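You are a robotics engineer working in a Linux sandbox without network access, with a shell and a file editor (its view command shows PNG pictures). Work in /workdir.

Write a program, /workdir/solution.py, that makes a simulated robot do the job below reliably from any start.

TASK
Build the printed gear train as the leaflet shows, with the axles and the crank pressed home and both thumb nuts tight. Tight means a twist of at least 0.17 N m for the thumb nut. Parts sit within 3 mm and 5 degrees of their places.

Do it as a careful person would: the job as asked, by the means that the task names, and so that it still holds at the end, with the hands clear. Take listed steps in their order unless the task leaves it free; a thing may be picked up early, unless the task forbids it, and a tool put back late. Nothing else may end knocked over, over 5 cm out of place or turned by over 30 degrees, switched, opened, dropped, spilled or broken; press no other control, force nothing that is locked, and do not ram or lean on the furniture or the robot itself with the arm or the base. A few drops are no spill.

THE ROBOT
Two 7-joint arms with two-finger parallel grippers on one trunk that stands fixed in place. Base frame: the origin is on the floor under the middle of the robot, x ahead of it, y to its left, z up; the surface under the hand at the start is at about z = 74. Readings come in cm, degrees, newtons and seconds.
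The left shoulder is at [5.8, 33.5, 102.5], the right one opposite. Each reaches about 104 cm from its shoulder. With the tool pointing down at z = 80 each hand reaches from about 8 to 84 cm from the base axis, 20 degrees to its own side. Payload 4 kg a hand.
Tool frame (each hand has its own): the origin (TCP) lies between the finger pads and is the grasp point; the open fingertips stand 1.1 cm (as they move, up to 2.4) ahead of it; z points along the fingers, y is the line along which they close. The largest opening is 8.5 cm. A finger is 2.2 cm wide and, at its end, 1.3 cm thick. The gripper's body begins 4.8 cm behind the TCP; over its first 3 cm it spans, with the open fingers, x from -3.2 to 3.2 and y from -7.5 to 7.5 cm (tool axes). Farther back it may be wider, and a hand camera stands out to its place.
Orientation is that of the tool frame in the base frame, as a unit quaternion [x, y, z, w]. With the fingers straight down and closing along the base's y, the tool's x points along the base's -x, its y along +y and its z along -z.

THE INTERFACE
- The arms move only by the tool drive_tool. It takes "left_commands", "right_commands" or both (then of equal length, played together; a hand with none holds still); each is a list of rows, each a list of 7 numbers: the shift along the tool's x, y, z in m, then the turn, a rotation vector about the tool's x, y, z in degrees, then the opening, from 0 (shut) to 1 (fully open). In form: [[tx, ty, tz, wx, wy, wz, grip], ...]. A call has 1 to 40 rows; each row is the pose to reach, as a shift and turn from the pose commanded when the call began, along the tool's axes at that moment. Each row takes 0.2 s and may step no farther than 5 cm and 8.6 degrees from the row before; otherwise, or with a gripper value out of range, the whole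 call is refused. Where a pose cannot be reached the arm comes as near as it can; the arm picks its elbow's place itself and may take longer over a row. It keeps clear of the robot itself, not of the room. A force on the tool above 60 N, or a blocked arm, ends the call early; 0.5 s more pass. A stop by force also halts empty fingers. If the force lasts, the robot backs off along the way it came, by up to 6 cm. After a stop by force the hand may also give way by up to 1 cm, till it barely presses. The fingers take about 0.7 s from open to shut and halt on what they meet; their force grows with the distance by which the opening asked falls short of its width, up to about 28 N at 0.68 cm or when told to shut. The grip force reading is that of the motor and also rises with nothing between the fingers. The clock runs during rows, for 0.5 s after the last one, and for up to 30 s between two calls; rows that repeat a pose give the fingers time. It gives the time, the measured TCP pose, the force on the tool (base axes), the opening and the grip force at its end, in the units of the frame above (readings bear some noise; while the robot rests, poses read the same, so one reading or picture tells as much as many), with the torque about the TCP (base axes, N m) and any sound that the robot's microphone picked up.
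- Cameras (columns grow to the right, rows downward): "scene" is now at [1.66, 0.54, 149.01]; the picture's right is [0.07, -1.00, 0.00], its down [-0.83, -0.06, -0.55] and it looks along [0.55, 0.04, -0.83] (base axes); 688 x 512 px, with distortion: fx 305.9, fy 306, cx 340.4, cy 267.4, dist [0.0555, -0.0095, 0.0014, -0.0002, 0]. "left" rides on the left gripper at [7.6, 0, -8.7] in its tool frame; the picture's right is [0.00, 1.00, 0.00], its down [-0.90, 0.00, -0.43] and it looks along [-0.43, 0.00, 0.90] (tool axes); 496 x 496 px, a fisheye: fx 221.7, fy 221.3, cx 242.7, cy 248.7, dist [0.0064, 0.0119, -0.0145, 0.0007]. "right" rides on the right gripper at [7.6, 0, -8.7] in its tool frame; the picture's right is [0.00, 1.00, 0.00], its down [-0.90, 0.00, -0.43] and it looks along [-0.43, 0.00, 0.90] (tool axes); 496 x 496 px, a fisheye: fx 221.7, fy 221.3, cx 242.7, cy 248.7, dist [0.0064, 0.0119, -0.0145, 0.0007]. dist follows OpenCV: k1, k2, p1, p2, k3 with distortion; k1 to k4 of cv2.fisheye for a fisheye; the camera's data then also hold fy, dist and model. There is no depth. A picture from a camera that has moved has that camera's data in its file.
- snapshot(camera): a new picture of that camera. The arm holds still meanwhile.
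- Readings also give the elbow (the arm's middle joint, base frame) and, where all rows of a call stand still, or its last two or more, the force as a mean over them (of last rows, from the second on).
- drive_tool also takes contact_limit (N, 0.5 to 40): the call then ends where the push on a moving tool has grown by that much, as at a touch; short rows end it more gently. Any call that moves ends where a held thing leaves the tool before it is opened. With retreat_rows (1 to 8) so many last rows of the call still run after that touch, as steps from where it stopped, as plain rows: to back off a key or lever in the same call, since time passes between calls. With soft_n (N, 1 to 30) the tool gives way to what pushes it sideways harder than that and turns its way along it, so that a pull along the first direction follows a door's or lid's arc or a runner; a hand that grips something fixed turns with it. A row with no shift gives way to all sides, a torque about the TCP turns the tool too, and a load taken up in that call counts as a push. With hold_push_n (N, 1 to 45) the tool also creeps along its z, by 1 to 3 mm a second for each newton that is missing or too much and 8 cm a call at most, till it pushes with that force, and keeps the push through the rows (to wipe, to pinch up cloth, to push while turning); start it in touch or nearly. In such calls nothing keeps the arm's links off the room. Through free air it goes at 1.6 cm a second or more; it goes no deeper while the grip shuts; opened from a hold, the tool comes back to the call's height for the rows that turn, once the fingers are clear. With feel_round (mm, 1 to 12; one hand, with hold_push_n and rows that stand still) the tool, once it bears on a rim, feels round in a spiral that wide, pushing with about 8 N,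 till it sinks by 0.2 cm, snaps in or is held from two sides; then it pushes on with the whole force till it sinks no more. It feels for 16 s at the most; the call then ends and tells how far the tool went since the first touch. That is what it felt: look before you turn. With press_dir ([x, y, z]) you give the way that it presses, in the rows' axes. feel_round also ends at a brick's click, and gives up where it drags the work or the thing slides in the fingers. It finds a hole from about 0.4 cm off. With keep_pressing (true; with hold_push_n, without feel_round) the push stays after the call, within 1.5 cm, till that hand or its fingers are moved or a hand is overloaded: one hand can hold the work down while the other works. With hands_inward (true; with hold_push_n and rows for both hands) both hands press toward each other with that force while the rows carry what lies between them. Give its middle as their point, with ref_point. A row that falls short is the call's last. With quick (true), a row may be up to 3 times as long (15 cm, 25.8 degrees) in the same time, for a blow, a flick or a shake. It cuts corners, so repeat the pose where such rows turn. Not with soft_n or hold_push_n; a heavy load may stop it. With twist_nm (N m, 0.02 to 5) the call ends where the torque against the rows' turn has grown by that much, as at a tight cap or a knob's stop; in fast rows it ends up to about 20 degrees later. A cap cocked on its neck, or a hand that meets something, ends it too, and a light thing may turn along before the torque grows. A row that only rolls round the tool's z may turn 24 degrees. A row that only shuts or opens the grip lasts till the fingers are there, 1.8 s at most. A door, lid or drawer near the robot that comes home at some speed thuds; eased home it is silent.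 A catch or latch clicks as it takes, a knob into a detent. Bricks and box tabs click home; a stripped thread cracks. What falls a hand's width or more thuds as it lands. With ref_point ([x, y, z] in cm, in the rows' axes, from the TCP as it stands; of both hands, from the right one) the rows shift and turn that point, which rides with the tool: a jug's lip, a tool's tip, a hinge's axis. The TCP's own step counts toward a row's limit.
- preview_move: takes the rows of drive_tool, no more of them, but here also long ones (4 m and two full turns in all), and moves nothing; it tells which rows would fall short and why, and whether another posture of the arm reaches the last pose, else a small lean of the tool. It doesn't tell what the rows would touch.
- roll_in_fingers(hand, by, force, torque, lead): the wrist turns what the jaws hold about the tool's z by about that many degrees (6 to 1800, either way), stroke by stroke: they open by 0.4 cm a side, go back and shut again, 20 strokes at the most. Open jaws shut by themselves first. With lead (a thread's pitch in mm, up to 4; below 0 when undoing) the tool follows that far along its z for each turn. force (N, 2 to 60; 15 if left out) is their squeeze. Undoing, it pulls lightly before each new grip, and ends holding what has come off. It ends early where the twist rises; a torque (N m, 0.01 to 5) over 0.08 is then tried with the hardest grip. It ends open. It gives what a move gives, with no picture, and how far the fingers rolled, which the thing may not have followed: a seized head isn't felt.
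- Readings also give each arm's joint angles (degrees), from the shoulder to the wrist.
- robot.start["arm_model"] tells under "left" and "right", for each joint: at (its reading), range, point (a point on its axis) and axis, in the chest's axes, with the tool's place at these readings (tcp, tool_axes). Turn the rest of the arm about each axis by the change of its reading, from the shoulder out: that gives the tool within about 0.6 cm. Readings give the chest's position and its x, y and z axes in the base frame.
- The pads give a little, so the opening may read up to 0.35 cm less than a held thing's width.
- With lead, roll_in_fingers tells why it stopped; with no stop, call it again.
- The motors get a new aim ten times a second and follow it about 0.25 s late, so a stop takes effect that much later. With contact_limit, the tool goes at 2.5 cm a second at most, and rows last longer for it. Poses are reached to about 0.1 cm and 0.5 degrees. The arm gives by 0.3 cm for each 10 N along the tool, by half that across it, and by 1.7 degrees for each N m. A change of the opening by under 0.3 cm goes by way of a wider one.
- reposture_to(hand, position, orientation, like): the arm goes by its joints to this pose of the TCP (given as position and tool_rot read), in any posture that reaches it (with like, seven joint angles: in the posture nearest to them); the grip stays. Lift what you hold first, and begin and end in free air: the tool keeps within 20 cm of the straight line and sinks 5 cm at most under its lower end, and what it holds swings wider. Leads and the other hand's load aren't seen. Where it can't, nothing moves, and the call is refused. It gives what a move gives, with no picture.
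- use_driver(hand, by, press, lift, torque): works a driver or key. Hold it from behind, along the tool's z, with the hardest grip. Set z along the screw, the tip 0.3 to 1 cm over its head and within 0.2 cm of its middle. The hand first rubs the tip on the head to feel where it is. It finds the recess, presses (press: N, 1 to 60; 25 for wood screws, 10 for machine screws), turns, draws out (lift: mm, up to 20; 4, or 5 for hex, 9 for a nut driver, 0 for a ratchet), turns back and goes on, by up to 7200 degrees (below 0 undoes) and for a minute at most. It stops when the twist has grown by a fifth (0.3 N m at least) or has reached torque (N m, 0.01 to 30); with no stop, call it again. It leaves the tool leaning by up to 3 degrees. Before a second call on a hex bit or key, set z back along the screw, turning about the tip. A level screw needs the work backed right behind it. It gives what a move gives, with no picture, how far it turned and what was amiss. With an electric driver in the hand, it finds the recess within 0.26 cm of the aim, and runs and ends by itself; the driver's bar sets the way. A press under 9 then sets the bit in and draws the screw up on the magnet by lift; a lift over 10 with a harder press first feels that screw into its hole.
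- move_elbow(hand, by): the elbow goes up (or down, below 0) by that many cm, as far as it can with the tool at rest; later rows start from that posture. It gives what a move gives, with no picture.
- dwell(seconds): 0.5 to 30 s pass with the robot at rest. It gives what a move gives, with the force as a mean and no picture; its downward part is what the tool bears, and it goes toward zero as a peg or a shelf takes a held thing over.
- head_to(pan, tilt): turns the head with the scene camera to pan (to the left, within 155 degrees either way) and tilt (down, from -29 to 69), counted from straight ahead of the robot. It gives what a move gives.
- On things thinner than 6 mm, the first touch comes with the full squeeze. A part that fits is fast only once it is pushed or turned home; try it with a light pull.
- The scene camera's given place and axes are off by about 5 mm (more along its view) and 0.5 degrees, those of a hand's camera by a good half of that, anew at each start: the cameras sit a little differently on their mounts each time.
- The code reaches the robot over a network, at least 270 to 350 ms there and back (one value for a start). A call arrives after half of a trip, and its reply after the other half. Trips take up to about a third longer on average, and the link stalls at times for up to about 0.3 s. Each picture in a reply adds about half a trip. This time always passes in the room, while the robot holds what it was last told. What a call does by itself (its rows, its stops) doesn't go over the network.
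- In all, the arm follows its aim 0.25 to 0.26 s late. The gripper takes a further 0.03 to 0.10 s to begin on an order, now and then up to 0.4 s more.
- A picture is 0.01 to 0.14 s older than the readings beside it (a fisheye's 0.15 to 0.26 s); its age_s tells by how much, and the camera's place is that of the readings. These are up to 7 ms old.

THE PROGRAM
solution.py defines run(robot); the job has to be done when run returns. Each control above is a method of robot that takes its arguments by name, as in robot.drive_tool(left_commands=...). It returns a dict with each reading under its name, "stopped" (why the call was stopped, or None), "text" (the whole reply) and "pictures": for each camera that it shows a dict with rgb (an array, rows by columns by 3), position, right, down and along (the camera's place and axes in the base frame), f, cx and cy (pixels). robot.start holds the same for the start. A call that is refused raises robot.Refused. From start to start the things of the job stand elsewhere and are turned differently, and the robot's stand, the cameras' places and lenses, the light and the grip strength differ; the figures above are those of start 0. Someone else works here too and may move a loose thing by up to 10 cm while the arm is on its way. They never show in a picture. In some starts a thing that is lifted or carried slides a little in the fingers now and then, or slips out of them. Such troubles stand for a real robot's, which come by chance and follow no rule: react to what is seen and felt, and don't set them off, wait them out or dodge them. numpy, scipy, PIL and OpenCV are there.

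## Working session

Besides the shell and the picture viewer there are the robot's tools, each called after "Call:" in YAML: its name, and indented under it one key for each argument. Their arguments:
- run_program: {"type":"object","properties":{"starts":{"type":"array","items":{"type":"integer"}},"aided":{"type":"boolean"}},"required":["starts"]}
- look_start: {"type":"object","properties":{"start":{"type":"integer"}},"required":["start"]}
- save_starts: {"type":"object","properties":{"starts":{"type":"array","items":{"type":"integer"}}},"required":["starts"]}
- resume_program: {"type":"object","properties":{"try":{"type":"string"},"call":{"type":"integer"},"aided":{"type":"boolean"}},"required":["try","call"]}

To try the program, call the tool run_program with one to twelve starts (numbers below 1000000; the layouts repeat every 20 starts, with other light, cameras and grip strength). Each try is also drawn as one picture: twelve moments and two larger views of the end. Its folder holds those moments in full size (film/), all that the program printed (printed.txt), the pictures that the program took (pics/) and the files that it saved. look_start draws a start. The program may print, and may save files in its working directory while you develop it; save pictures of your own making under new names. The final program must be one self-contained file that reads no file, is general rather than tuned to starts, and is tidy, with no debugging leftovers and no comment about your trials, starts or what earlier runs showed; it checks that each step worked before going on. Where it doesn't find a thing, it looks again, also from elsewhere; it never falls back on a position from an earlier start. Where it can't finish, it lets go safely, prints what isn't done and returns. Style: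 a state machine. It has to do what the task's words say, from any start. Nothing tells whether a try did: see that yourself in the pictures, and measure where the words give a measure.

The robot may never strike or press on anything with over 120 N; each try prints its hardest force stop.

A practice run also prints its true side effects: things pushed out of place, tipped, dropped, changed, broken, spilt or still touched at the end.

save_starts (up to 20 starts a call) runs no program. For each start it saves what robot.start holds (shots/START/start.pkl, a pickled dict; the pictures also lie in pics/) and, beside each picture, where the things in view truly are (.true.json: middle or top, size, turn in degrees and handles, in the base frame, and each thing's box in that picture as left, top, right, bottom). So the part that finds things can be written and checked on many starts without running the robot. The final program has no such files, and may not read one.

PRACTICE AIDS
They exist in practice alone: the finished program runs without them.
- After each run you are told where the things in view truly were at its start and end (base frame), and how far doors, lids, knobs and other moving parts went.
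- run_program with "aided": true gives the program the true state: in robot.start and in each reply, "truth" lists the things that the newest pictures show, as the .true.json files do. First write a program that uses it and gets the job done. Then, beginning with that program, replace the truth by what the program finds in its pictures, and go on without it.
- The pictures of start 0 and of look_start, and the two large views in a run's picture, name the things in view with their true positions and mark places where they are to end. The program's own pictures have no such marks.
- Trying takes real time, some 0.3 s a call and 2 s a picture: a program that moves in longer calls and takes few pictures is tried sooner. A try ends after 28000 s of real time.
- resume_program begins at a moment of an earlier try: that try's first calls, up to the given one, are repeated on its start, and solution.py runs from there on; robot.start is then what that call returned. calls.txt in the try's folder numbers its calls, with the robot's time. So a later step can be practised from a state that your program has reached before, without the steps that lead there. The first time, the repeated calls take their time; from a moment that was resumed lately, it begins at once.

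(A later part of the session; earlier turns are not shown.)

View /workdir/v/a.png

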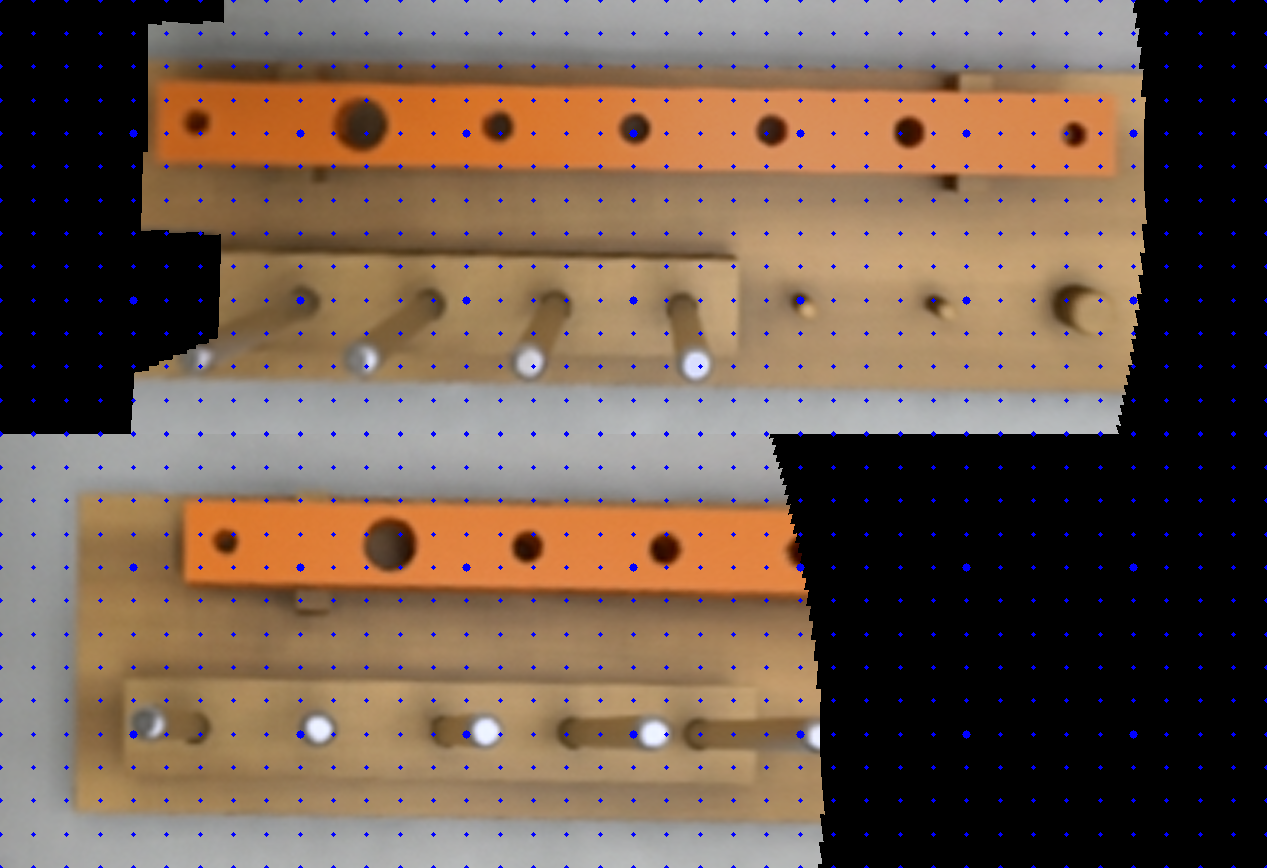

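View /workdir/v/b.png

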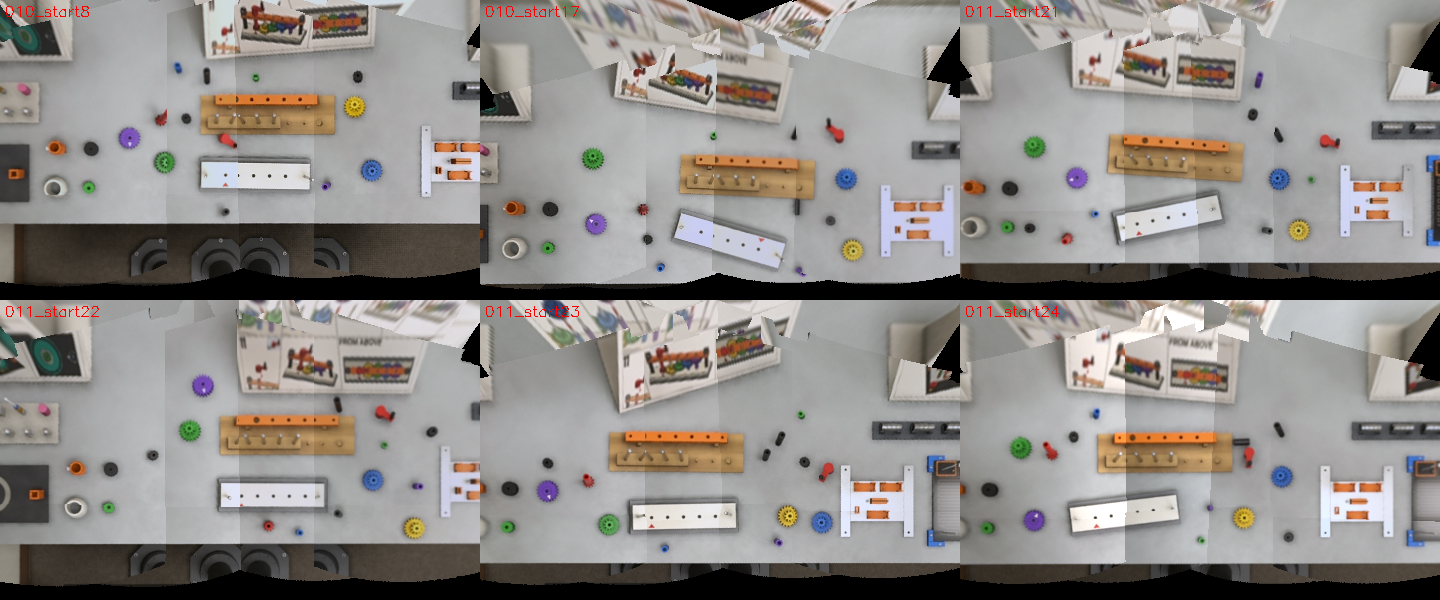

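```bash
cd /workdir && ls && wc -l src/* && cat src/10_head.py src/15_shapes.py src/20_view.py
```

```text
ba0.npy
ba0.py
cam.py
dv.py
exp_data.py
explib.py
mounts.pkl
orth.py
pics
pin.py
pr.sh
runs
sh.py
shots
solution.py
src
start0
t_cal.py
tile.py
truth.py
v
   56 src/10_head.py
   54 src/15_shapes.py
   91 src/20_view.py
  228 src/30_fit.py
  114 src/50_hand.py
   27 src/dev_common.py
   65 src/exp_carry.py
  635 total
import cv2
import numpy as np
from scipy.ndimage import gaussian_filter1d
from scipy.optimize import least_squares
from scipy.spatial.transform import Rotation as Rot

UP = np.array([0.0, 0.0, 1.0])
DOWN = Rot.from_quat([0, 1, 0, 0])
CAMERA_IN_TOOL = np.array([7.6, 0.0, -8.7])


def spin(degrees):
    return Rot.from_euler("z", degrees, degrees=True)


def facing(yaw, pitch=0.0):
    """Tool orientation: fingers down, turned by yaw, then leant toward the camera's side by pitch."""
    return spin(yaw) * Rot.from_euler("y", -pitch, degrees=True) * DOWN


def swing(a, b):
    """The least rotation that takes the direction a to the direction b."""
    axis = np.cross(a, b)
    size = np.linalg.norm(axis)
    if size < 1e-9:
        return Rot.from_rotvec([0.0 if np.dot(a, b) > 0 else np.pi, 0, 0])
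    return Rot.from_rotvec(axis / size * np.arctan2(size, np.dot(a, b)))


def bearing(v):
    return float(np.degrees(np.arctan2(v[1], v[0])))


def wrap(degrees):
    return (degrees + 180.0) % 360.0 - 180.0


def at(point, z):
    return np.array([point[0], point[1], z], float)


def tip_length(width):
    """How far the fingertips stand ahead of the TCP at this opening."""
    return float(np.sqrt(5.71 ** 2 - (width / 2 - 0.49) ** 2) - 3.27)


class Trouble(Exception):
    """A step did not work out."""


class Slipped(Trouble):
    """The held part has left the fingers."""


class OutOfReach(Trouble):
    """The arm fell short of a pose."""


class Pose:
    """A place and an orientation."""

    def __init__(self, p, r=Rot.identity()):
        self.p, self.r = np.array(p, float), r

    def __call__(self, points):
        return np.asarray(points, float) @ self.r.as_matrix().T + self.p

    def __mul__(self, other):
        return Pose(self(other.p), self.r * other.r)

    def inverse(self):
        back = self.r.inv()
        return Pose(-back.apply(self.p), back)

    def nudged(self, twist, pivot=(0, 0, 0)):
        """Shifted by twist[:3] and turned by twist[3:] (degrees) about a point of its own."""
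        turn, centre = Rot.from_rotvec(twist[3:], degrees=True), self(pivot)
        return Pose(centre + twist[:3] + turn.apply(self.p - centre), turn * self.r)

    axis = property(lambda self: self.r.apply(UP))
    tilt = property(lambda self: float(np.degrees(np.arccos(np.clip(self.axis[2], -1, 1)))))
    yaw = property(lambda self: bearing(self.r.apply([1, 0, 0])))


def box(low, high, count=2):
    """A grid of points that fills a box."""
    axes = [np.linspace(a, b, n) for a, b, n in zip(low, high, np.broadcast_to(count, 3))]
    return np.stack(np.meshgrid(*axes), -1).reshape(-1, 3)


def circle(radius, z=0.0, x=0.0, count=24):
    angle = np.arange(count) * 2 * np.pi / count
    return np.column_stack([x + radius * np.cos(angle), radius * np.sin(angle), np.full(count, float(z))])


def rod(radius, bottom, top, x=0.0):
    return np.vstack([circle(radius, bottom, x), circle(radius, top, x)])


def gripper_boxes(width):
    """The gripper as boxes in the tool frame: fingers, their links, body, wrist and camera."""
    half, tip = width / 2, tip_length(width)
    boxes = []
    for side in (1, -1):
        boxes += [((-1.1, side * half, tip - 3.8), (1.1, side * (half + 1.35), tip)),
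                  ((-1.4, side * (half + 0.3), tip - 5.5), (1.4, side * (half + 3.0), tip - 3.0)),
                  ((-1.9, side * 1.3, -6.0), (1.9, side * min(7.5, half + 4.0), tip - 5.0))]
    return boxes + [((-3.2, -5.5, -8.0), (3.2, 5.5, -4.8)),
                    ((-4.6, -4.6, -30.0), (4.6, 4.6, -9.0)),
                    ((4.0, -2.2, -12.5), (10.0, 2.2, -7.6))]


class View:
    """A picture together with the camera that took it."""

    def __init__(self, picture, hand=None):
        self.rgb = np.asarray(picture["rgb"], np.uint8)
        self.hand = hand
        self.fisheye = picture["model"] == "fisheye"
        self.dist = np.array(picture["dist"], float)
        self.focal = np.array([picture["f"], picture["fy"]], float)
        self.centre = np.array([picture["cx"], picture["cy"]], float)
        self.given = (np.array(picture["position"], float),
                      np.array([picture["right"], picture["down"], picture["along"]], float))
        self.remount(hand.mount if hand else np.zeros(6))
        self.valid = self.clear_area(hand)
        self.grey = self.grey_level()

    def remount(self, mount):
        """Applies a correction of the camera's seat: a shift and a turn in the camera's own axes."""
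        origin, axes = self.given
        self.origin = origin + mount[:3] @ axes
        self.axes = Rot.from_rotvec(mount[3:], degrees=True).as_matrix().T @ axes

    def project(self, points):
        q = (np.asarray(points, float) - self.origin) @ self.axes.T
        d = self.dist
        if self.fisheye:
            r = np.hypot(q[..., 0], q[..., 1]) + 1e-12
            angle = np.minimum(np.arctan2(r, q[..., 2]), 1.4)
            t = angle * angle
            xy = q[..., :2] * (angle * (1 + t * (d[0] + t * (d[1] + t * (d[2] + t * d[3])))) / r)[..., None]
        else:
            a, b = (np.clip(q[..., i] / np.maximum(q[..., 2], 1e-6), -2, 2) for i in (0, 1))
            t = a * a + b * b
            k = 1 + t * (d[0] + t * (d[1] + t * d[4]))
            xy = np.stack([a * k + 2 * d[2] * a * b + d[3] * (t + 2 * a * a),
                           b * k + d[2] * (t + 2 * b * b) + 2 * d[3] * a * b], -1)
        return self.centre + self.focal * xy

    def on_level(self, pixel, z):
        """The point at height z that a pixel shows."""
        wanted = (np.asarray(pixel, float) - self.centre) / self.focal
        xy = wanted.copy()
        for _ in range(6):
            r = np.linalg.norm(xy) + 1e-12
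            ray = np.array([*(xy * np.sin(r) / r), np.cos(r)] if self.fisheye else [*xy, 1.0]) @ self.axes
            xy += wanted - (self.project(self.origin + ray) - self.centre) / self.focal
        return self.origin + ray * (z - self.origin[2]) / min(ray[2], -1e-3)

    def clear_area(self, hand):
        """The pixels that are inside the lens's circle and not covered by the gripper."""
        valid = np.full(self.rgb.shape[:2], 0 if self.fisheye else 1, np.uint8)
        if hand:
            rows, columns = valid.shape
            cv2.circle(valid, (columns // 2, rows // 2), rows // 2 - 8, 1, -1)
            half, tip = hand.width / 2, tip_length(hand.width)
            covers = [((-3.2, -20, -8.0), (3.2, 20, -6.0))]
            for side in (1, -1):
                covers += [((-1.1, side * half, tip - 4.0), (1.0, side * (half + 1.5), tip - 0.1)),
                           ((-1.1, side * half, tip - 7.0), (1.3, side * (half + 4.5), tip - 3.0)),
                           ((-1.1, side * (half + 3), -8.0), (2.0, side * 14, tip - 5.0))]
            for low, high in covers:
                corners = self.project(hand.position + hand.rotation.apply(box(low, high, 3)))
                cv2.fillConvexPoly(valid, cv2.convexHull(np.round(corners).astype(np.int32)), 0)
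            valid = cv2.erode(valid, np.ones((3, 3), np.uint8))
        return valid > 0

    def grey_level(self):
        """The colour that the grey table has in this picture."""
        pixels = self.rgb[::3, ::3][self.valid[::3, ::3]].astype(np.float32)
        top = pixels.max(1)
        pale = pixels[(top > 95) & (top < 250) & (top - pixels.min(1) < 0.33 * top)]
        return np.median(pale, 0) if len(pale) > 50 else np.full(3, 180, np.float32)

    def sees(self, points):
        uv = np.round(self.project(points)).astype(int)
        rows, columns = self.valid.shape
        inside = (uv[..., 0] >= 0) & (uv[..., 0] < columns) & (uv[..., 1] >= 0) & (uv[..., 1] < rows)
        return inside & self.valid[np.clip(uv[..., 1], 0, rows - 1), np.clip(uv[..., 0], 0, columns - 1)]

    def balanced(self, window=np.s_[:, :]):
        """Colours in units of the table's grey."""
        return self.rgb[window].astype(np.float32) / self.grey

    def sample(self, uv):
        uv = np.asarray(uv, np.float32)
        return cv2.remap(self.balanced(), uv[..., 0], uv[..., 1], cv2.INTER_CUBIC)

    def pixel_size(self, point):
        return float(np.linalg.norm(point - self.origin) / self.focal[0])
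```

```bash
cd /workdir && cat src/30_fit.py src/50_hand.py
```

```text
HUES = {"red": (-25, 13, 0.33), "orange": (15, 31.5, 0.5), "wood": (28, 42, 0.33), "yellow": (41, 65, 0.42),
        "green": (85, 150, 0.27), "blue": (195, 238, 0.3), "purple": (245, 295, 0.27)}
X, Y, Z, ROLL, PITCH, YAW = np.eye(6)


def paint(colours, name):
    """How surely each pixel has the named colour, from 0 to 1."""
    if "+" in name:
        return np.max([paint(colours, one) for one in name.split("+")], 0)
    hue, saturation, value = np.moveaxis(cv2.cvtColor(np.maximum(colours, 0), cv2.COLOR_RGB2HSV), -1, 0)
    if name == "black":
        return np.clip((0.7 - value) / 0.22, 0, 1) * (saturation < 0.3)
    low, high, edge = HUES[name]
    return np.clip(saturation / edge - 0.5, 0, 1) * ((hue - low) % 360 < high - low) * (value > 0.12)


def blurred(image, sigma):
    return cv2.GaussianBlur(image, (0, 0), sigma)


class Patch:
    """The piece of a picture around a part, for comparing the part's outline with a model's."""

    FINE = 4

    def __init__(self, view, colour, points, margin):
        self.view = view
        uv, pad = view.project(points), margin / view.pixel_size(points.mean(0)) + 3
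        limit = view.valid.shape[::-1]
        self.corner = np.clip(uv.min(0) - pad, 0, np.subtract(limit, 2)).astype(int)
        end = np.clip(uv.max(0) + pad, self.corner + 2, limit).astype(int)
        window = np.s_[self.corner[1]:end[1], self.corner[0]:end[0]]
        self.valid = view.valid[window].astype(np.float32)
        self.seen = paint(view.balanced(window), colour).astype(np.float32) * self.valid
        contours = cv2.findContours((self.seen > 0.5).astype(np.uint8), cv2.RETR_EXTERNAL, cv2.CHAIN_APPROX_SIMPLE)[0]
        filled = cv2.drawContours(np.zeros(self.seen.shape, np.uint8), contours, -1, 1, -1)
        self.seen = np.maximum(self.seen, cv2.erode(filled, np.ones((3, 3), np.uint8)))
        self.blobs = cv2.connectedComponents(filled)[1]

    def draw(self, solids, pose):
        rows, columns = self.seen.shape
        canvas = np.zeros((rows * self.FINE, columns * self.FINE), np.uint8)
        for solid in solids:
            uv = ((self.view.project(pose(solid)) - self.corner + 0.5) * self.FINE - 0.5) * 16
            cv2.fillConvexPoly(canvas, cv2.convexHull(np.round(uv).astype(np.int32)), 255, cv2.LINE_8, 4)
        return cv2.resize(canvas, (columns, rows), interpolation=cv2.INTER_AREA) * self.valid / 255

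    def overlap(self, solids, pose):
        """Intersection over union of the model's outline and the blobs that it touches."""
        model = self.draw(solids, pose) > 0.5
        seen = np.isin(self.blobs, np.setdiff1d(self.blobs[model], [0]))
        return float((model & seen).sum() / max((model | seen).sum(), 1))


def fit_outline(views, part, pose, freedoms, spread=None, reach=0.6):
    """Moves a part's model along the given freedoms till its outline matches the pictures.

    Returns the pose and the overlap in each view."""
    freedoms = np.array(freedoms, float)
    patches = [Patch(view, part.colour, pose(part.points), reach + 0.6) for view in views]
    pixel = np.mean([view.pixel_size(pose(part.middle)) for view in views])
    units = np.where(np.abs(freedoms[:, :3]).any(1), pixel, np.degrees(pixel / part.radius))
    stiffness = (units / spread) ** 2 * 0.6 if spread is not None else np.zeros(len(units))
    x = np.zeros(len(units))

    def placed(values):
        return pose.nudged((values * units) @ freedoms, part.middle)

    def misfit(values, sigma):
        model = placed(values)
        return np.concatenate([blurred(p.draw(part.solids, model) - p.seen, sigma).ravel() for p in patches])

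    sigma = max(1.0, 0.6 * reach / pixel)
    while True:
        for _ in range(3):
            error, probe = misfit(x, sigma), 0.5 * sigma
            slopes = np.array([misfit(x + probe * e, sigma) - misfit(x - probe * e, sigma)
                               for e in np.eye(len(x))]) / (2 * probe)
            normal = slopes @ slopes.T
            normal += np.diag(stiffness + 0.002 * normal.trace() / len(x) + 1e-6)
            step = np.clip(np.linalg.solve(normal, -slopes @ error - stiffness * x), -2 * sigma, 2 * sigma)
            x += step
            if np.abs(step).max() < 0.08 * sigma:
                break
        if sigma <= 1.0:
            return placed(x), [p.overlap(part.solids, placed(x)) for p in patches]
        sigma = max(1.0, sigma / 2)


class Rim:
    """Points on the edges of a flat face, with normals that point into the face."""

    def __init__(self, length, width, z, holes):
        along, across = np.linspace(-0.47, 0.47, 36), np.linspace(-0.4, 0.4, 10)
        points, normals = [], []
        for s in (1, -1):
            points += [np.column_stack([along * length, 0 * along + s * width / 2, 0 * along + z]),
                       np.column_stack([0 * across + s * length / 2, across * width, 0 * across + z])]
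            normals += [np.tile([0, -s, 0], (36, 1)), np.tile([-s, 0, 0], (10, 1))]
        self.outer = 92
        for x, radius in holes:
            points.append(circle(radius, z, x, 18))
            normals.append(circle(1.0, 0, 0, 18))
        self.points, self.normals = np.vstack(points), np.vstack(normals).astype(float)

    def measure(self, view, pose, shade, reach, hidden=None):
        """Where the picture shows these edges: which ones, their pixels and their normals in the picture."""
        points, normals = pose(self.points), pose.r.apply(self.normals)
        uv = view.project(points)
        tangent = view.project(points + 0.01 * np.cross(normals, pose.axis)) - uv
        n = tangent[:, ::-1] * [-1, 1] / np.linalg.norm(tangent, axis=1)[:, None]
        n *= np.sign(((view.project(points + 0.01 * normals) - uv) * n).sum(1))[:, None]
        offsets = np.arange(-reach - 2, reach + 2.01, 0.25)
        profiles = shade(view.sample(uv[:, None] + offsets[:, None] * n[:, None]))
        rise, offsets = gaussian_filter1d(profiles, 2.5, axis=1, order=1)[:, 7:-7] * 4, offsets[7:-7]
        peak = np.clip(rise.argmax(1), 1, len(offsets) - 2)
        before, top, after = (rise[np.arange(len(peak)), peak + d] for d in (-1, 0, 1))
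        shift = offsets[peak] + 0.125 * (before - after) / np.minimum(before - 2 * top + after, -1e-6)
        sharp = ((view.origin - points) * normals).sum(1) > 0
        sharp[self.outer:] |= shade is brightness
        good = (top > before) & (top > after) & (top > 0.045) & sharp & view.sees(points)
        if hidden is not None:
            good &= ~hidden(view, points)
        return good, (uv + shift[:, None] * n)[good], n[good]

    def misfit(self, view, pose, measured):
        good, uv, n = measured
        return ((view.project(pose(self.points[good])) - uv) * n).sum(1)

    def fit(self, views, pose, shade, freedoms, reaches, spread=3.0, hidden=None):
        """Returns the pose that matches the edges and how many edge points agree with it."""
        freedoms, x = np.array(freedoms, float), np.zeros(len(freedoms))
        for reach in reaches:
            found = [self.measure(view, pose.nudged(x @ freedoms), shade, reach, hidden) for view in views]

            def residuals(values):
                moved = pose.nudged(values @ freedoms)
                return np.concatenate([self.misfit(v, moved, m) for v, m in zip(views, found)] + [0.3 * values / spread])

            result = least_squares(residuals, x, loss="cauchy", f_scale=max(0.3, reach / 6), max_nfev=15)
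            x = result.x
        return pose.nudged(x @ freedoms), int((np.abs(result.fun[:-len(x)]) < 0.6).sum())


def brightness(colours):
    return colours.mean(-1)


def orangeness(colours):
    return 1.6 * (colours[..., 0] - colours[..., 1])


def calibrate(hands, views, rim, base):
    """Finds how the cameras really sit on the hands from views of the base from all round.

    Returns the base's pose and the share of edge points that agree with it."""
    x = np.concatenate([hand.mount for hand in hands] + [np.zeros(4)])
    spread = np.array(([0.4] * 3 + [0.5] * 3) * len(hands) + [3.0, 3.0, 0.15, 5.0])
    views = [view for view in views if view.hand in hands]

    def settle(values):
        for view in views:
            view.remount(values[6 * hands.index(view.hand):][:6])
        return base.nudged(values[-4:] @ np.array([X, Y, Z, YAW]))

    for reach in (1.0, 0.6, 0.35, 0.2, 0.12):
        pose = settle(x)
        found = [rim.measure(view, pose, brightness, max(1.5, reach / view.pixel_size(pose.p))) for view in views]

        def residuals(values):
            moved = settle(values)
            return np.concatenate([rim.misfit(v, moved, m) for v, m in zip(views, found)] + [0.3 * values / spread])

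        result = least_squares(residuals, x, loss="cauchy", f_scale=max(0.3, 2 * reach), max_nfev=15)
        x = result.x
    for i, hand in enumerate(hands):
        hand.mount = x[6 * i:][:6]
    return settle(x), float(np.mean(np.abs(result.fun[:-len(x)]) < 0.6))


class Grid:
    """Square cells on a level above the table, for top views and for heights."""

    def __init__(self, cell, low=(10.0, -75.0), high=(95.0, 75.0)):
        self.cell, self.low = cell, np.array(low, float)
        self.xy = np.stack(np.meshgrid(*(np.arange(a, b, cell) for a, b in zip(low, high)), indexing="ij"), -1)
        self.shape = self.xy.shape[:2]

    def level(self, z):
        return np.dstack([self.xy, np.full(self.shape, z)])

    def index(self, points):
        cells = np.round((np.asarray(points)[..., :2] - self.low) / self.cell).astype(int)
        return tuple(np.clip(cells[..., i], 0, self.shape[i] - 1) for i in (0, 1))

    def footprint(self, points):
        mask = np.zeros(self.shape, np.uint8)
        corners = np.round((points[:, :2] - self.low)[:, ::-1] / self.cell * 16).astype(np.int32)
        return cv2.fillConvexPoly(mask, cv2.convexHull(corners), 1, cv2.LINE_8, 4) > 0

    def top_view(self, views, z):
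        """The level z seen from above, each cell taken from the nearest camera that sees it."""
        points = self.level(z)
        colours, nearest = np.zeros((*self.shape, 3), np.float32), np.full(self.shape, np.inf)
        for view in views:
            distance = np.where(view.sees(points), np.linalg.norm(points - view.origin, axis=-1), np.inf)
            better = distance < nearest
            colours[better], nearest[better] = view.sample(view.project(points))[better], distance[better]
        return colours

    def find_bar(self, image, length, width):
        """The place and direction of the bright bar of this size that stands out most, and by how much."""
        half = int((length / 2 + 2) / self.cell)
        u, v = np.mgrid[-half:half + 1, -half:half + 1] * self.cell
        image, best = image.astype(np.float32), (-1.0, None, 0.0)

        def attempt(yaw):
            c, s = np.cos(np.radians(yaw)), np.sin(np.radians(yaw))
            outside = np.maximum(np.abs(c * u + s * v) - length / 2, np.abs(c * v - s * u) - width / 2)
            inner, ring = (outside < 0) & (outside > -1.2), (outside > 0) & (outside < 0.9)
            score = cv2.filter2D(image, -1, (inner / inner.sum() - ring / ring.sum()).astype(np.float32))
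            return float(score.max()), self.xy.reshape(-1, 2)[score.argmax()], yaw

        for yaws in (np.arange(-180, 0, 4.0), np.arange(-3, 3.1, 1.0)):
            best = max((attempt(best[2] + yaw) for yaw in yaws), key=lambda found: found[0])
        return best


class Hand:
    """One arm. Rows are relative to the commanded pose, so that pose is tracked here."""

    FULL_OPENING = 8.6
    UPPER_ARM, FOREARM, WRIST_TO_TCP = 42.1, 31.4, 31.0

    def __init__(self, robot, name):
        self.robot, self.name = robot, name
        self.side = 1 if name == "left" else -1
        self.reply = robot.start
        self.shoulder = np.add(robot.start["chest position"], robot.start["arm_model"][name]["point"][1])
        self.aim, self.turn = self.position, self.rotation
        self.doubt = 0.05
        self.opening = self.width
        self.mount = np.zeros(6)

    def reading(self, key):
        return np.array(self.reply[f"{self.name}_{key}"], float)

    position = property(lambda self: self.reading("position"))
    rotation = property(lambda self: Rot.from_quat(self.reading("tool_rot")))
    force = property(lambda self: self.reading("contact_force"))
    width = property(lambda self: float(self.reading("gripper_width")))

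    def split(self, rotation):
        """An orientation as its lean and its yaw, the yaw counted the way that the wrist can roll."""
        lean = swing(-UP, rotation.apply(UP))
        yaw = bearing((lean.inv() * rotation).apply([-1, 0, 0]))
        return lean.as_rotvec(), self.side * ((self.side * yaw + 35) % 360 - 35)

    def reaches(self, position, rotation):
        along = rotation.apply(UP)
        span = position - self.WRIST_TO_TCP * along - self.shoulder
        length = np.linalg.norm(span)
        if not 26.5 < length < 72.6:
            return False
        upward = UP - span * span[2] / length ** 2
        bend = np.arccos((length ** 2 + self.FOREARM ** 2 - self.UPPER_ARM ** 2) / (2 * length * self.FOREARM))
        forearm = span / length * np.cos(bend) - upward / np.linalg.norm(upward) * np.sin(bend)
        roll = self.side * self.split(rotation)[1] - 0.6 * self.side * bearing(span)
        return forearm @ along > np.cos(np.radians(111)) and -8 < roll < 295

    def steps(self, start, goal, pace):
        """Poses along a straight line, each within a row's limits of the one before."""
        (lean0, yaw0), (lean1, yaw1) = self.split(start[1]), self.split(goal[1])
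        degrees = abs(yaw1 - yaw0) + np.degrees(np.linalg.norm(lean1 - lean0))
        count = int(max(1, np.ceil(np.linalg.norm(goal[0] - start[0]) / pace - 1e-6), np.ceil(degrees / 8.2)))
        return [(start[0] + (goal[0] - start[0]) * t,
                 Rot.from_rotvec(lean0 + (lean1 - lean0) * t) * facing(yaw0 + (yaw1 - yaw0) * t))
                for t in np.arange(1, count + 1) / count]

    def play(self, poses, **options):
        """Drives through the poses, in as many calls as it takes. Returns why it stopped, or None."""
        while poses:
            rows, back = [], self.turn.inv()
            for position, rotation in poses[:40]:
                turn = (back * rotation).as_rotvec(degrees=True)
                if np.linalg.norm(turn) > 170:
                    break
                rows.append([*(back.apply(position - self.aim) / 100), *turn,
                             float(np.clip(self.opening / self.FULL_OPENING, 0, 1))])
            done, poses = poses[:len(rows)], poses[len(rows):]
            self.reply = self.robot.drive_tool(**{f"{self.name}_commands": rows}, **options)
            stopped, text = self.reply["stopped"], self.reply["text"]
            if stopped or "out of reach" in text or "hold_push_n" in options:
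                self.adopt()
                if "out of reach" in text:
                    raise OutOfReach(f"the {self.name} hand cannot reach its goal")
                return stopped
            self.track(done)
        return None

    def adopt(self):
        """After a stop the commanded pose is where the tool is, and deeper by what the arm gives."""
        self.aim, self.turn = self.position - 0.05 * max(0.0, self.force[2]) * UP, self.rotation
        self.doubt = 0.2

    def track(self, done):
        """Blends the commanded pose, known by dead reckoning, with the measured one."""
        self.doubt = np.hypot(self.doubt, 0.002 * np.linalg.norm(done[-1][0] - self.aim))
        recent = ([self.aim] + [position for position, _ in done])[-3:]
        self.aim, self.turn = done[-1]
        if np.linalg.norm(self.force) < 2.5:
            noise = 0.05 if np.linalg.norm(recent[-1] - recent[0]) < 1.1 else 0.25
            gain = self.doubt ** 2 / (self.doubt ** 2 + noise ** 2)
            self.aim = self.aim + gain * (self.position - self.aim)
            self.turn = Rot.from_rotvec(max(gain, 0.3) * (self.rotation * self.turn.inv()).as_rotvec()) * self.turn
            self.doubt *= np.sqrt(1 - gain)

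    def move(self, position=None, rotation=None, pace=4.5, rest=0, **options):
        goal = (self.aim if position is None else np.array(position, float), self.turn if rotation is None else rotation)
        return self.play(self.steps((self.aim, self.turn), goal, pace) + [goal] * rest, **options)

    def travel(self, position, rotation, height):
        """Straight up to the height, across, and straight down to the pose."""
        position = np.array(position, float)
        here, poses = (self.aim, self.turn), []
        corners = [(at(self.aim, height), self.turn, 2.5)] if self.aim[2] < height - 0.3 else []
        if position[2] < height - 0.3:
            corners += [(at(position, height), rotation, 4.5), (position, rotation, 2.0)]
        else:
            corners += [(position, rotation, 4.5)]
        for point, turn, pace in corners:
            poses += self.steps(here, (point, turn), pace) + [(point, turn)] * 2
            here = (point, turn)
        stopped = self.play(poses)
        if stopped:
            raise Trouble(f"the {self.name} hand was stopped on its way: {stopped}")

    def set_opening(self, opening):
        self.opening = opening
        self.move(rest=1)
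```

```bash
cd /workdir && cat src/dev_common.py src/exp_carry.py dv.py truth.py sh.py pr.sh t_cal.py
```

```text
import pickle as _pk, time as _tm, traceback as _tb
np.set_printoptions(precision=2, suppress=True, linewidth=200)
_LOG = open('log.txt', 'w'); _SH = open('shots.pks', 'wb'); _ST = dict(n=0, truth=[], last=None, tag='')
def log(*a): print(f"{(_ST['last'] or {}).get('time_s', 0):6.1f}", *a, file=_LOG, flush=True)
class Spy:
    def __init__(s, robot): s.r = robot; s.start = robot.start; s.Refused = robot.Refused; _ST['last'] = robot.start
    def __getattr__(s, name):
        f = getattr(s.r, name)
        def call(**kw):
            r = f(**kw)
            if name == 'snapshot':
                cam = kw['camera']; p = dict(r['pictures'][cam]); l = _ST['last']
                p['rgb'] = cv2.imencode('.png', np.asarray(p['rgb']), [cv2.IMWRITE_PNG_COMPRESSION, 1])[1]
                p.update(tag=_ST['tag'], hand=cam, truth=r.get('truth'), t=l['time_s'])
                if cam != 'scene': p.update(tcp=np.array(l[cam + '_position']), quat=l[cam + '_tool_rot'], width=l[cam + '_gripper_width'])
                _pk.dump(p, _SH); _SH.flush(); _ST['truth'] = r.get('truth') or []; log('snap', _ST['n'], cam, _ST['tag']); _ST['n'] += 1
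                return r
            if 'time_s' not in r: return r
            _ST['last'] = r
            h = kw.get('hand') or ('left' if 'left_commands' in kw else 'right')
            ex = [l for l in r['text'].split('\n') if not l.startswith(('time_s', 'left_', 'right_', 'chest', 'head', 'stopped')) and 'joints allow' not in l]
            o = {k: v for k, v in kw.items() if 'commands' not in k and k != 'hand'}
            log(' ', h[0], len(kw.get(h + '_commands', [])) or name, o or '', np.array(r[h + '_position']), 'F', np.array(r[h + '_contact_force']), 'w', r[h + '_gripper_width'], 'q7', r[h + '_joint angles'][6], r['stopped'] or '', ex or '')
            return r
        return call
def run(robot):
    rb=Spy(robot); L,R=Hand(rb,'left'),Hand(rb,'right'); T=[]
    def look(a,tag):
        _ST['tag']=tag; rb.snapshot(camera=a.name)
        for t in _ST['truth']:
            if not any(u['name']==t['name'] and np.linalg.norm(np.subtract(u['centre'],t['centre']))<0.5 for u in T) and tag in('survey','calib'): T.append(t); log('new',t['name'],t['centre'],t['yaw'],t['tilt'])
    def near(t,c): 
        c_=[u for u in _ST['truth'] if u['name']==t['name'] and abs(u['size'][2]-t['size'][2])<.15]
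        return min(c_,key=lambda u:np.linalg.norm(np.subtract(u['centre'],c))) if c_ else None
    def cam(xy,z,r): return at(np.array(xy[:2])-r.apply(CAMERA_IN_TOOL)[:2],z)
    H=(L,R)
    for a in H: a.travel([43,a.side*32,100],facing(a.side*15,15),90); look(a,'survey')
    base=np.array([t for t in T if 'base' in t['name']][0]['centre'])
    for a in H:
        s=a.side
        for xy in ((base[0]+12,s*32),(base[0]+12,s*10),(43,s*10)): a.travel([*xy,100],facing(s*15,15),90); look(a,'survey')
        for yaw,pitch in ((20,0),(20,22),(110,0),(200,-22),(200,0)):
            r=facing(s*yaw,pitch); p=cam(base[:2]+facing(s*yaw).apply([1,0,0])[:2]*0.3*pitch,90 if pitch>0 else 88,r)
            if a.reaches(p,r):
                try: a.travel(p,r,86); look(a,'calib')
                except OutOfReach: print('calib reach',a.name,yaw,pitch)
            else: log('skip',a.name,yaw,pitch)
        a.travel([43,s*32,100],facing(s*15,15),90)
    bridge=[t for t in T if t['name']=='gear bridge'][0]['centre']
    things=[t for t in T if 'base' not in t['name'] and t['tilt']<3 and t['centre'][0]<=bridge[0]]
    ax=[t for t in things if 'axle' in t['name']]
    things=[t for t in things if 'axle' not in t['name']]+ax[:2]
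    G={'pillar':(75.8,1.6),'pinion':(77.8,1.4),'spacer':(74.15,1.6),'double':(75.0,2.9),'output':(74.15,5.4),'gear bridge':(75,2.2),'axle':(78.3,.8),'nut':(74.15,2.3)}
    out=[]
    for a in H:
        s=a.side
        for t in [t for t in things if (t['centre'][1]>=0)==(s>0)]:
            k=[k for k in G if k in t['name']]
            if not k: continue
            k=k[-1] if 'pillar' not in k else 'pillar'; zt,w=G[k]; c=np.array(t['centre'])
            mid=abs(c[1]-base[1])<19 and k not in('axle','gear bridge')
            r=facing(s*(12 if mid else 90)) if k!='gear bridge' else facing(s*90+wrap(t['yaw']+90))
            if mid and abs(c[0]-base[0])<7.5: continue
            if not(a.reaches(at(c,88),r) and a.reaches(cam(c,86,r),r) and a.reaches(at(c,77),r)): log('skip',k); continue
            try:
                a.opening=w+1.4; a.travel(cam(c,86,r),r,86); look(a,'top '+k); u=near(t,c); m=''
                if u and np.linalg.norm(u['centre']-c)>.15: m+=f" moved1 {np.array(u['centre'])-c}"; c=np.array(u['centre'])
                a.travel(at(c,max(t['foot_top_z'][1]+3.4,83)),r,86); look(a,'over '+k); u=near(t,c)
                if u and np.linalg.norm(u['centre']-c)>.15: out.append(k+m+f" moved2 {np.array(u['centre'])-c}"); continue
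                g=at(c,zt+tip_length(w))
                if a.move(g,pace=0.5,rest=1,contact_limit=5): out.append(k+' bump'); continue
                a.set_opening(0); look(a,'grip '+k); u=near(t,c)
                def rel():
                    u=near(t,a.position)
                    return np.r_[a.rotation.inv().apply(u['centre']-a.position),u['tilt']] if u else np.full(4,np.nan)
                r0=rel(); z=a.aim[2]+83.2-74; D=[]
                a.travel(at(c,z),r,z); look(a,'lift '+k); D.append(rel()-r0)
                r2=facing(s*90); a.travel(at(base+[0,s*7,0],z),r2,z); look(a,'carry '+k); D.append(rel()-r0)
                a.travel(at(c,z),r,z); look(a,'back '+k); D.append(rel()-r0)
                log('slide',k,*D)
                if np.nanmax(np.abs(D)*[1,1,1,.1])>.14: m+=' slide '+' '.join(str(d) for d in D)
                if k=='axle' or k=='gear bridge': a.move(g+[0,0,2],pace=2,rest=2); st=a.move(g-[0,0,.1],pace=.3,contact_limit=3)
                else: a.move(g+[0,0,1.5],pace=2,rest=1); a.move(g-[0,0,.1],pace=.3,contact_limit=3)
                if k=='axle' and a.position[2]>g[2]+.4: a.move(rest=3,hold_push_n=6,feel_round=4)
                a.set_opening(w+1.2); a.travel(at(a.aim,86),r,86)
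                out.append(k+m)
            except Trouble as e:
                look(a,'trouble '+k); u=near(t,a.position); out.append(f"{k} TROUBLE {str(e)[:150]} at {a.position} -> {u and (u['centre'],u['tilt'])}"); a.opening=5
        a.travel([43,s*32,100],facing(s*15,15),90)
    print(' | '.join(out))
import sys,glob,pickle,types,numpy as np,cv2
sys.path.insert(0,'/workdir')
from tile import tile
np.set_printoptions(precision=2,suppress=True,linewidth=200)
exec(''.join(open(f).read() for f in sorted(glob.glob('/workdir/src/[0-9]*.py'))))
class NS:
    def __init__(s,**k): s.__dict__.update(k)
def pks(run):
    d=glob.glob(f'/workdir/runs/{run}')[0]; import os
    if os.path.exists(d+'/shots.pkl'): return pickle.load(open(d+'/shots.pkl','rb'))
    S=[]; f=open(d+'/shots.pks','rb')
    while True:
        try: p=pickle.load(f)
        except EOFError: return S
        p['rgb']=cv2.imdecode(p['rgb'],1); S.append(p)
def views(run,mounts=None,only=None):
    V=[]; H={h:NS(name=h,mount=np.zeros(6) if mounts is None else mounts[h]) for h in('left','right')}
    for i,p in enumerate(pks(run)):
        if only and not only(i,p): V.append(None); continue
        h=H.get(p['hand'])
        if h: h.width,h.position,h.rotation=p['width'],np.array(p['tcp']),Rot.from_quat(p['quat'])
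        v=View(p,h); v.tag=p['tag']; v.truth=p['truth']; v.i=i; v.p=p; V.append(v)
    return V
DATA=['010_start8','010_start17']+['011_start%d'%s for s in(21,22,23,24,25,27,29,31,34,38,39)]
def crop(v,P,r=45,f=4):
    u=np.round(v.project(P)).astype(int); im=cv2.getRectSubPix(np.ascontiguousarray(v.rgb[...,::-1]),(2*r,2*r),(float(u[0]),float(u[1])))
    return cv2.resize(im,None,fx=f,fy=f,interpolation=cv2.INTER_CUBIC)
def label(im,t): cv2.putText(im,str(t),(4,16),0,.5,(0,0,255),1); return im
M=pickle.load(open('/workdir/mounts.pkl','rb'))
import json,glob,numpy as np
def truth(s):
    T=[]
    for f in sorted(glob.glob(f'/workdir/shots/{s}/pics/*.true.json')):
        for t in json.load(open(f))['things']:
            if not any(u['name']==t['name'] and u['centre']==t['centre'] for u in T): T.append(t)
    return T
import sys,glob; sys.path.insert(0,'/workdir')
from tile import *; from pin import *
def shots(run):
    run=run if '_' in run else run+'_*'
    return pickle.load(open(glob.glob(f'/workdir/runs/{run}/shots.pkl')[0],'rb'))
def show(S,idx,cols=4,box=(130,360,153,333),f=2.6,out='/workdir/v/a.png'):
    ims=[]
    for i in idx:
        im=cv2.resize(S[i]['rgb'][box[0]:box[1],box[2]:box[3],::-1],None,fx=f,fy=f,interpolation=cv2.INTER_CUBIC); cv2.putText(im,f"{i} {S[i]['tag']}",(5,20),0,.6,(0,0,255),2); ims.append(im)
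    tile(ims,cols,out)
#!/bin/bash
d=$(ls -d runs/$1_* | head -1)
sed 's/  */ /g; s/\[ /[/g; s/)*: the force on the tool changed by as much as was asked[^[]*/TOUCH /; s/)*: it sank and bears again[^[]*/SANK /; s/the \(left\|right\) tool went since the first touch: //' $d/printed.txt | cut -c1-${2:-600}
from dv import *
import time
RIM=Rim(26.4,6.0,1.95,[((i-2)*3.75,0.39) for i in range(5)])
M={}; ims=[]
for run in DATA:
    V=views(run); t=time.time()
    G=Grid(0.3,(15,-45),(80,45)); sv=[v for v in V if v.tag=='survey']
    top=G.top_view(sv,75.95); sc,xy,yaw=G.find_bar(np.clip(top.min(2),0.55,1.3),26.4,6.0)
    tr=[t for t in V[0].truth if 'base' in t['name']][0]
    base=Pose([*xy,74],spin(yaw)); out=f"{run[4:]} {sc:.2f}"
    H=[V[0].hand,V[1].hand]; vs=[v for v in V if v.tag in('calib','survey')]
    for hs in ([H[0]],[H[1]],H):
        b,ok=calibrate(hs,vs,RIM,base)
        out+=f" | {ok:.2f} {b.p-[*tr['centre'][:2],74]} {b.yaw:.2f}"
    M[run]={h.name:h.mount for h in H}; M[run]['base']=(b.p,b.yaw)
    print(out,round(time.time()-t,1))
pickle.dump(M,open('mounts.pkl','wb'))
```

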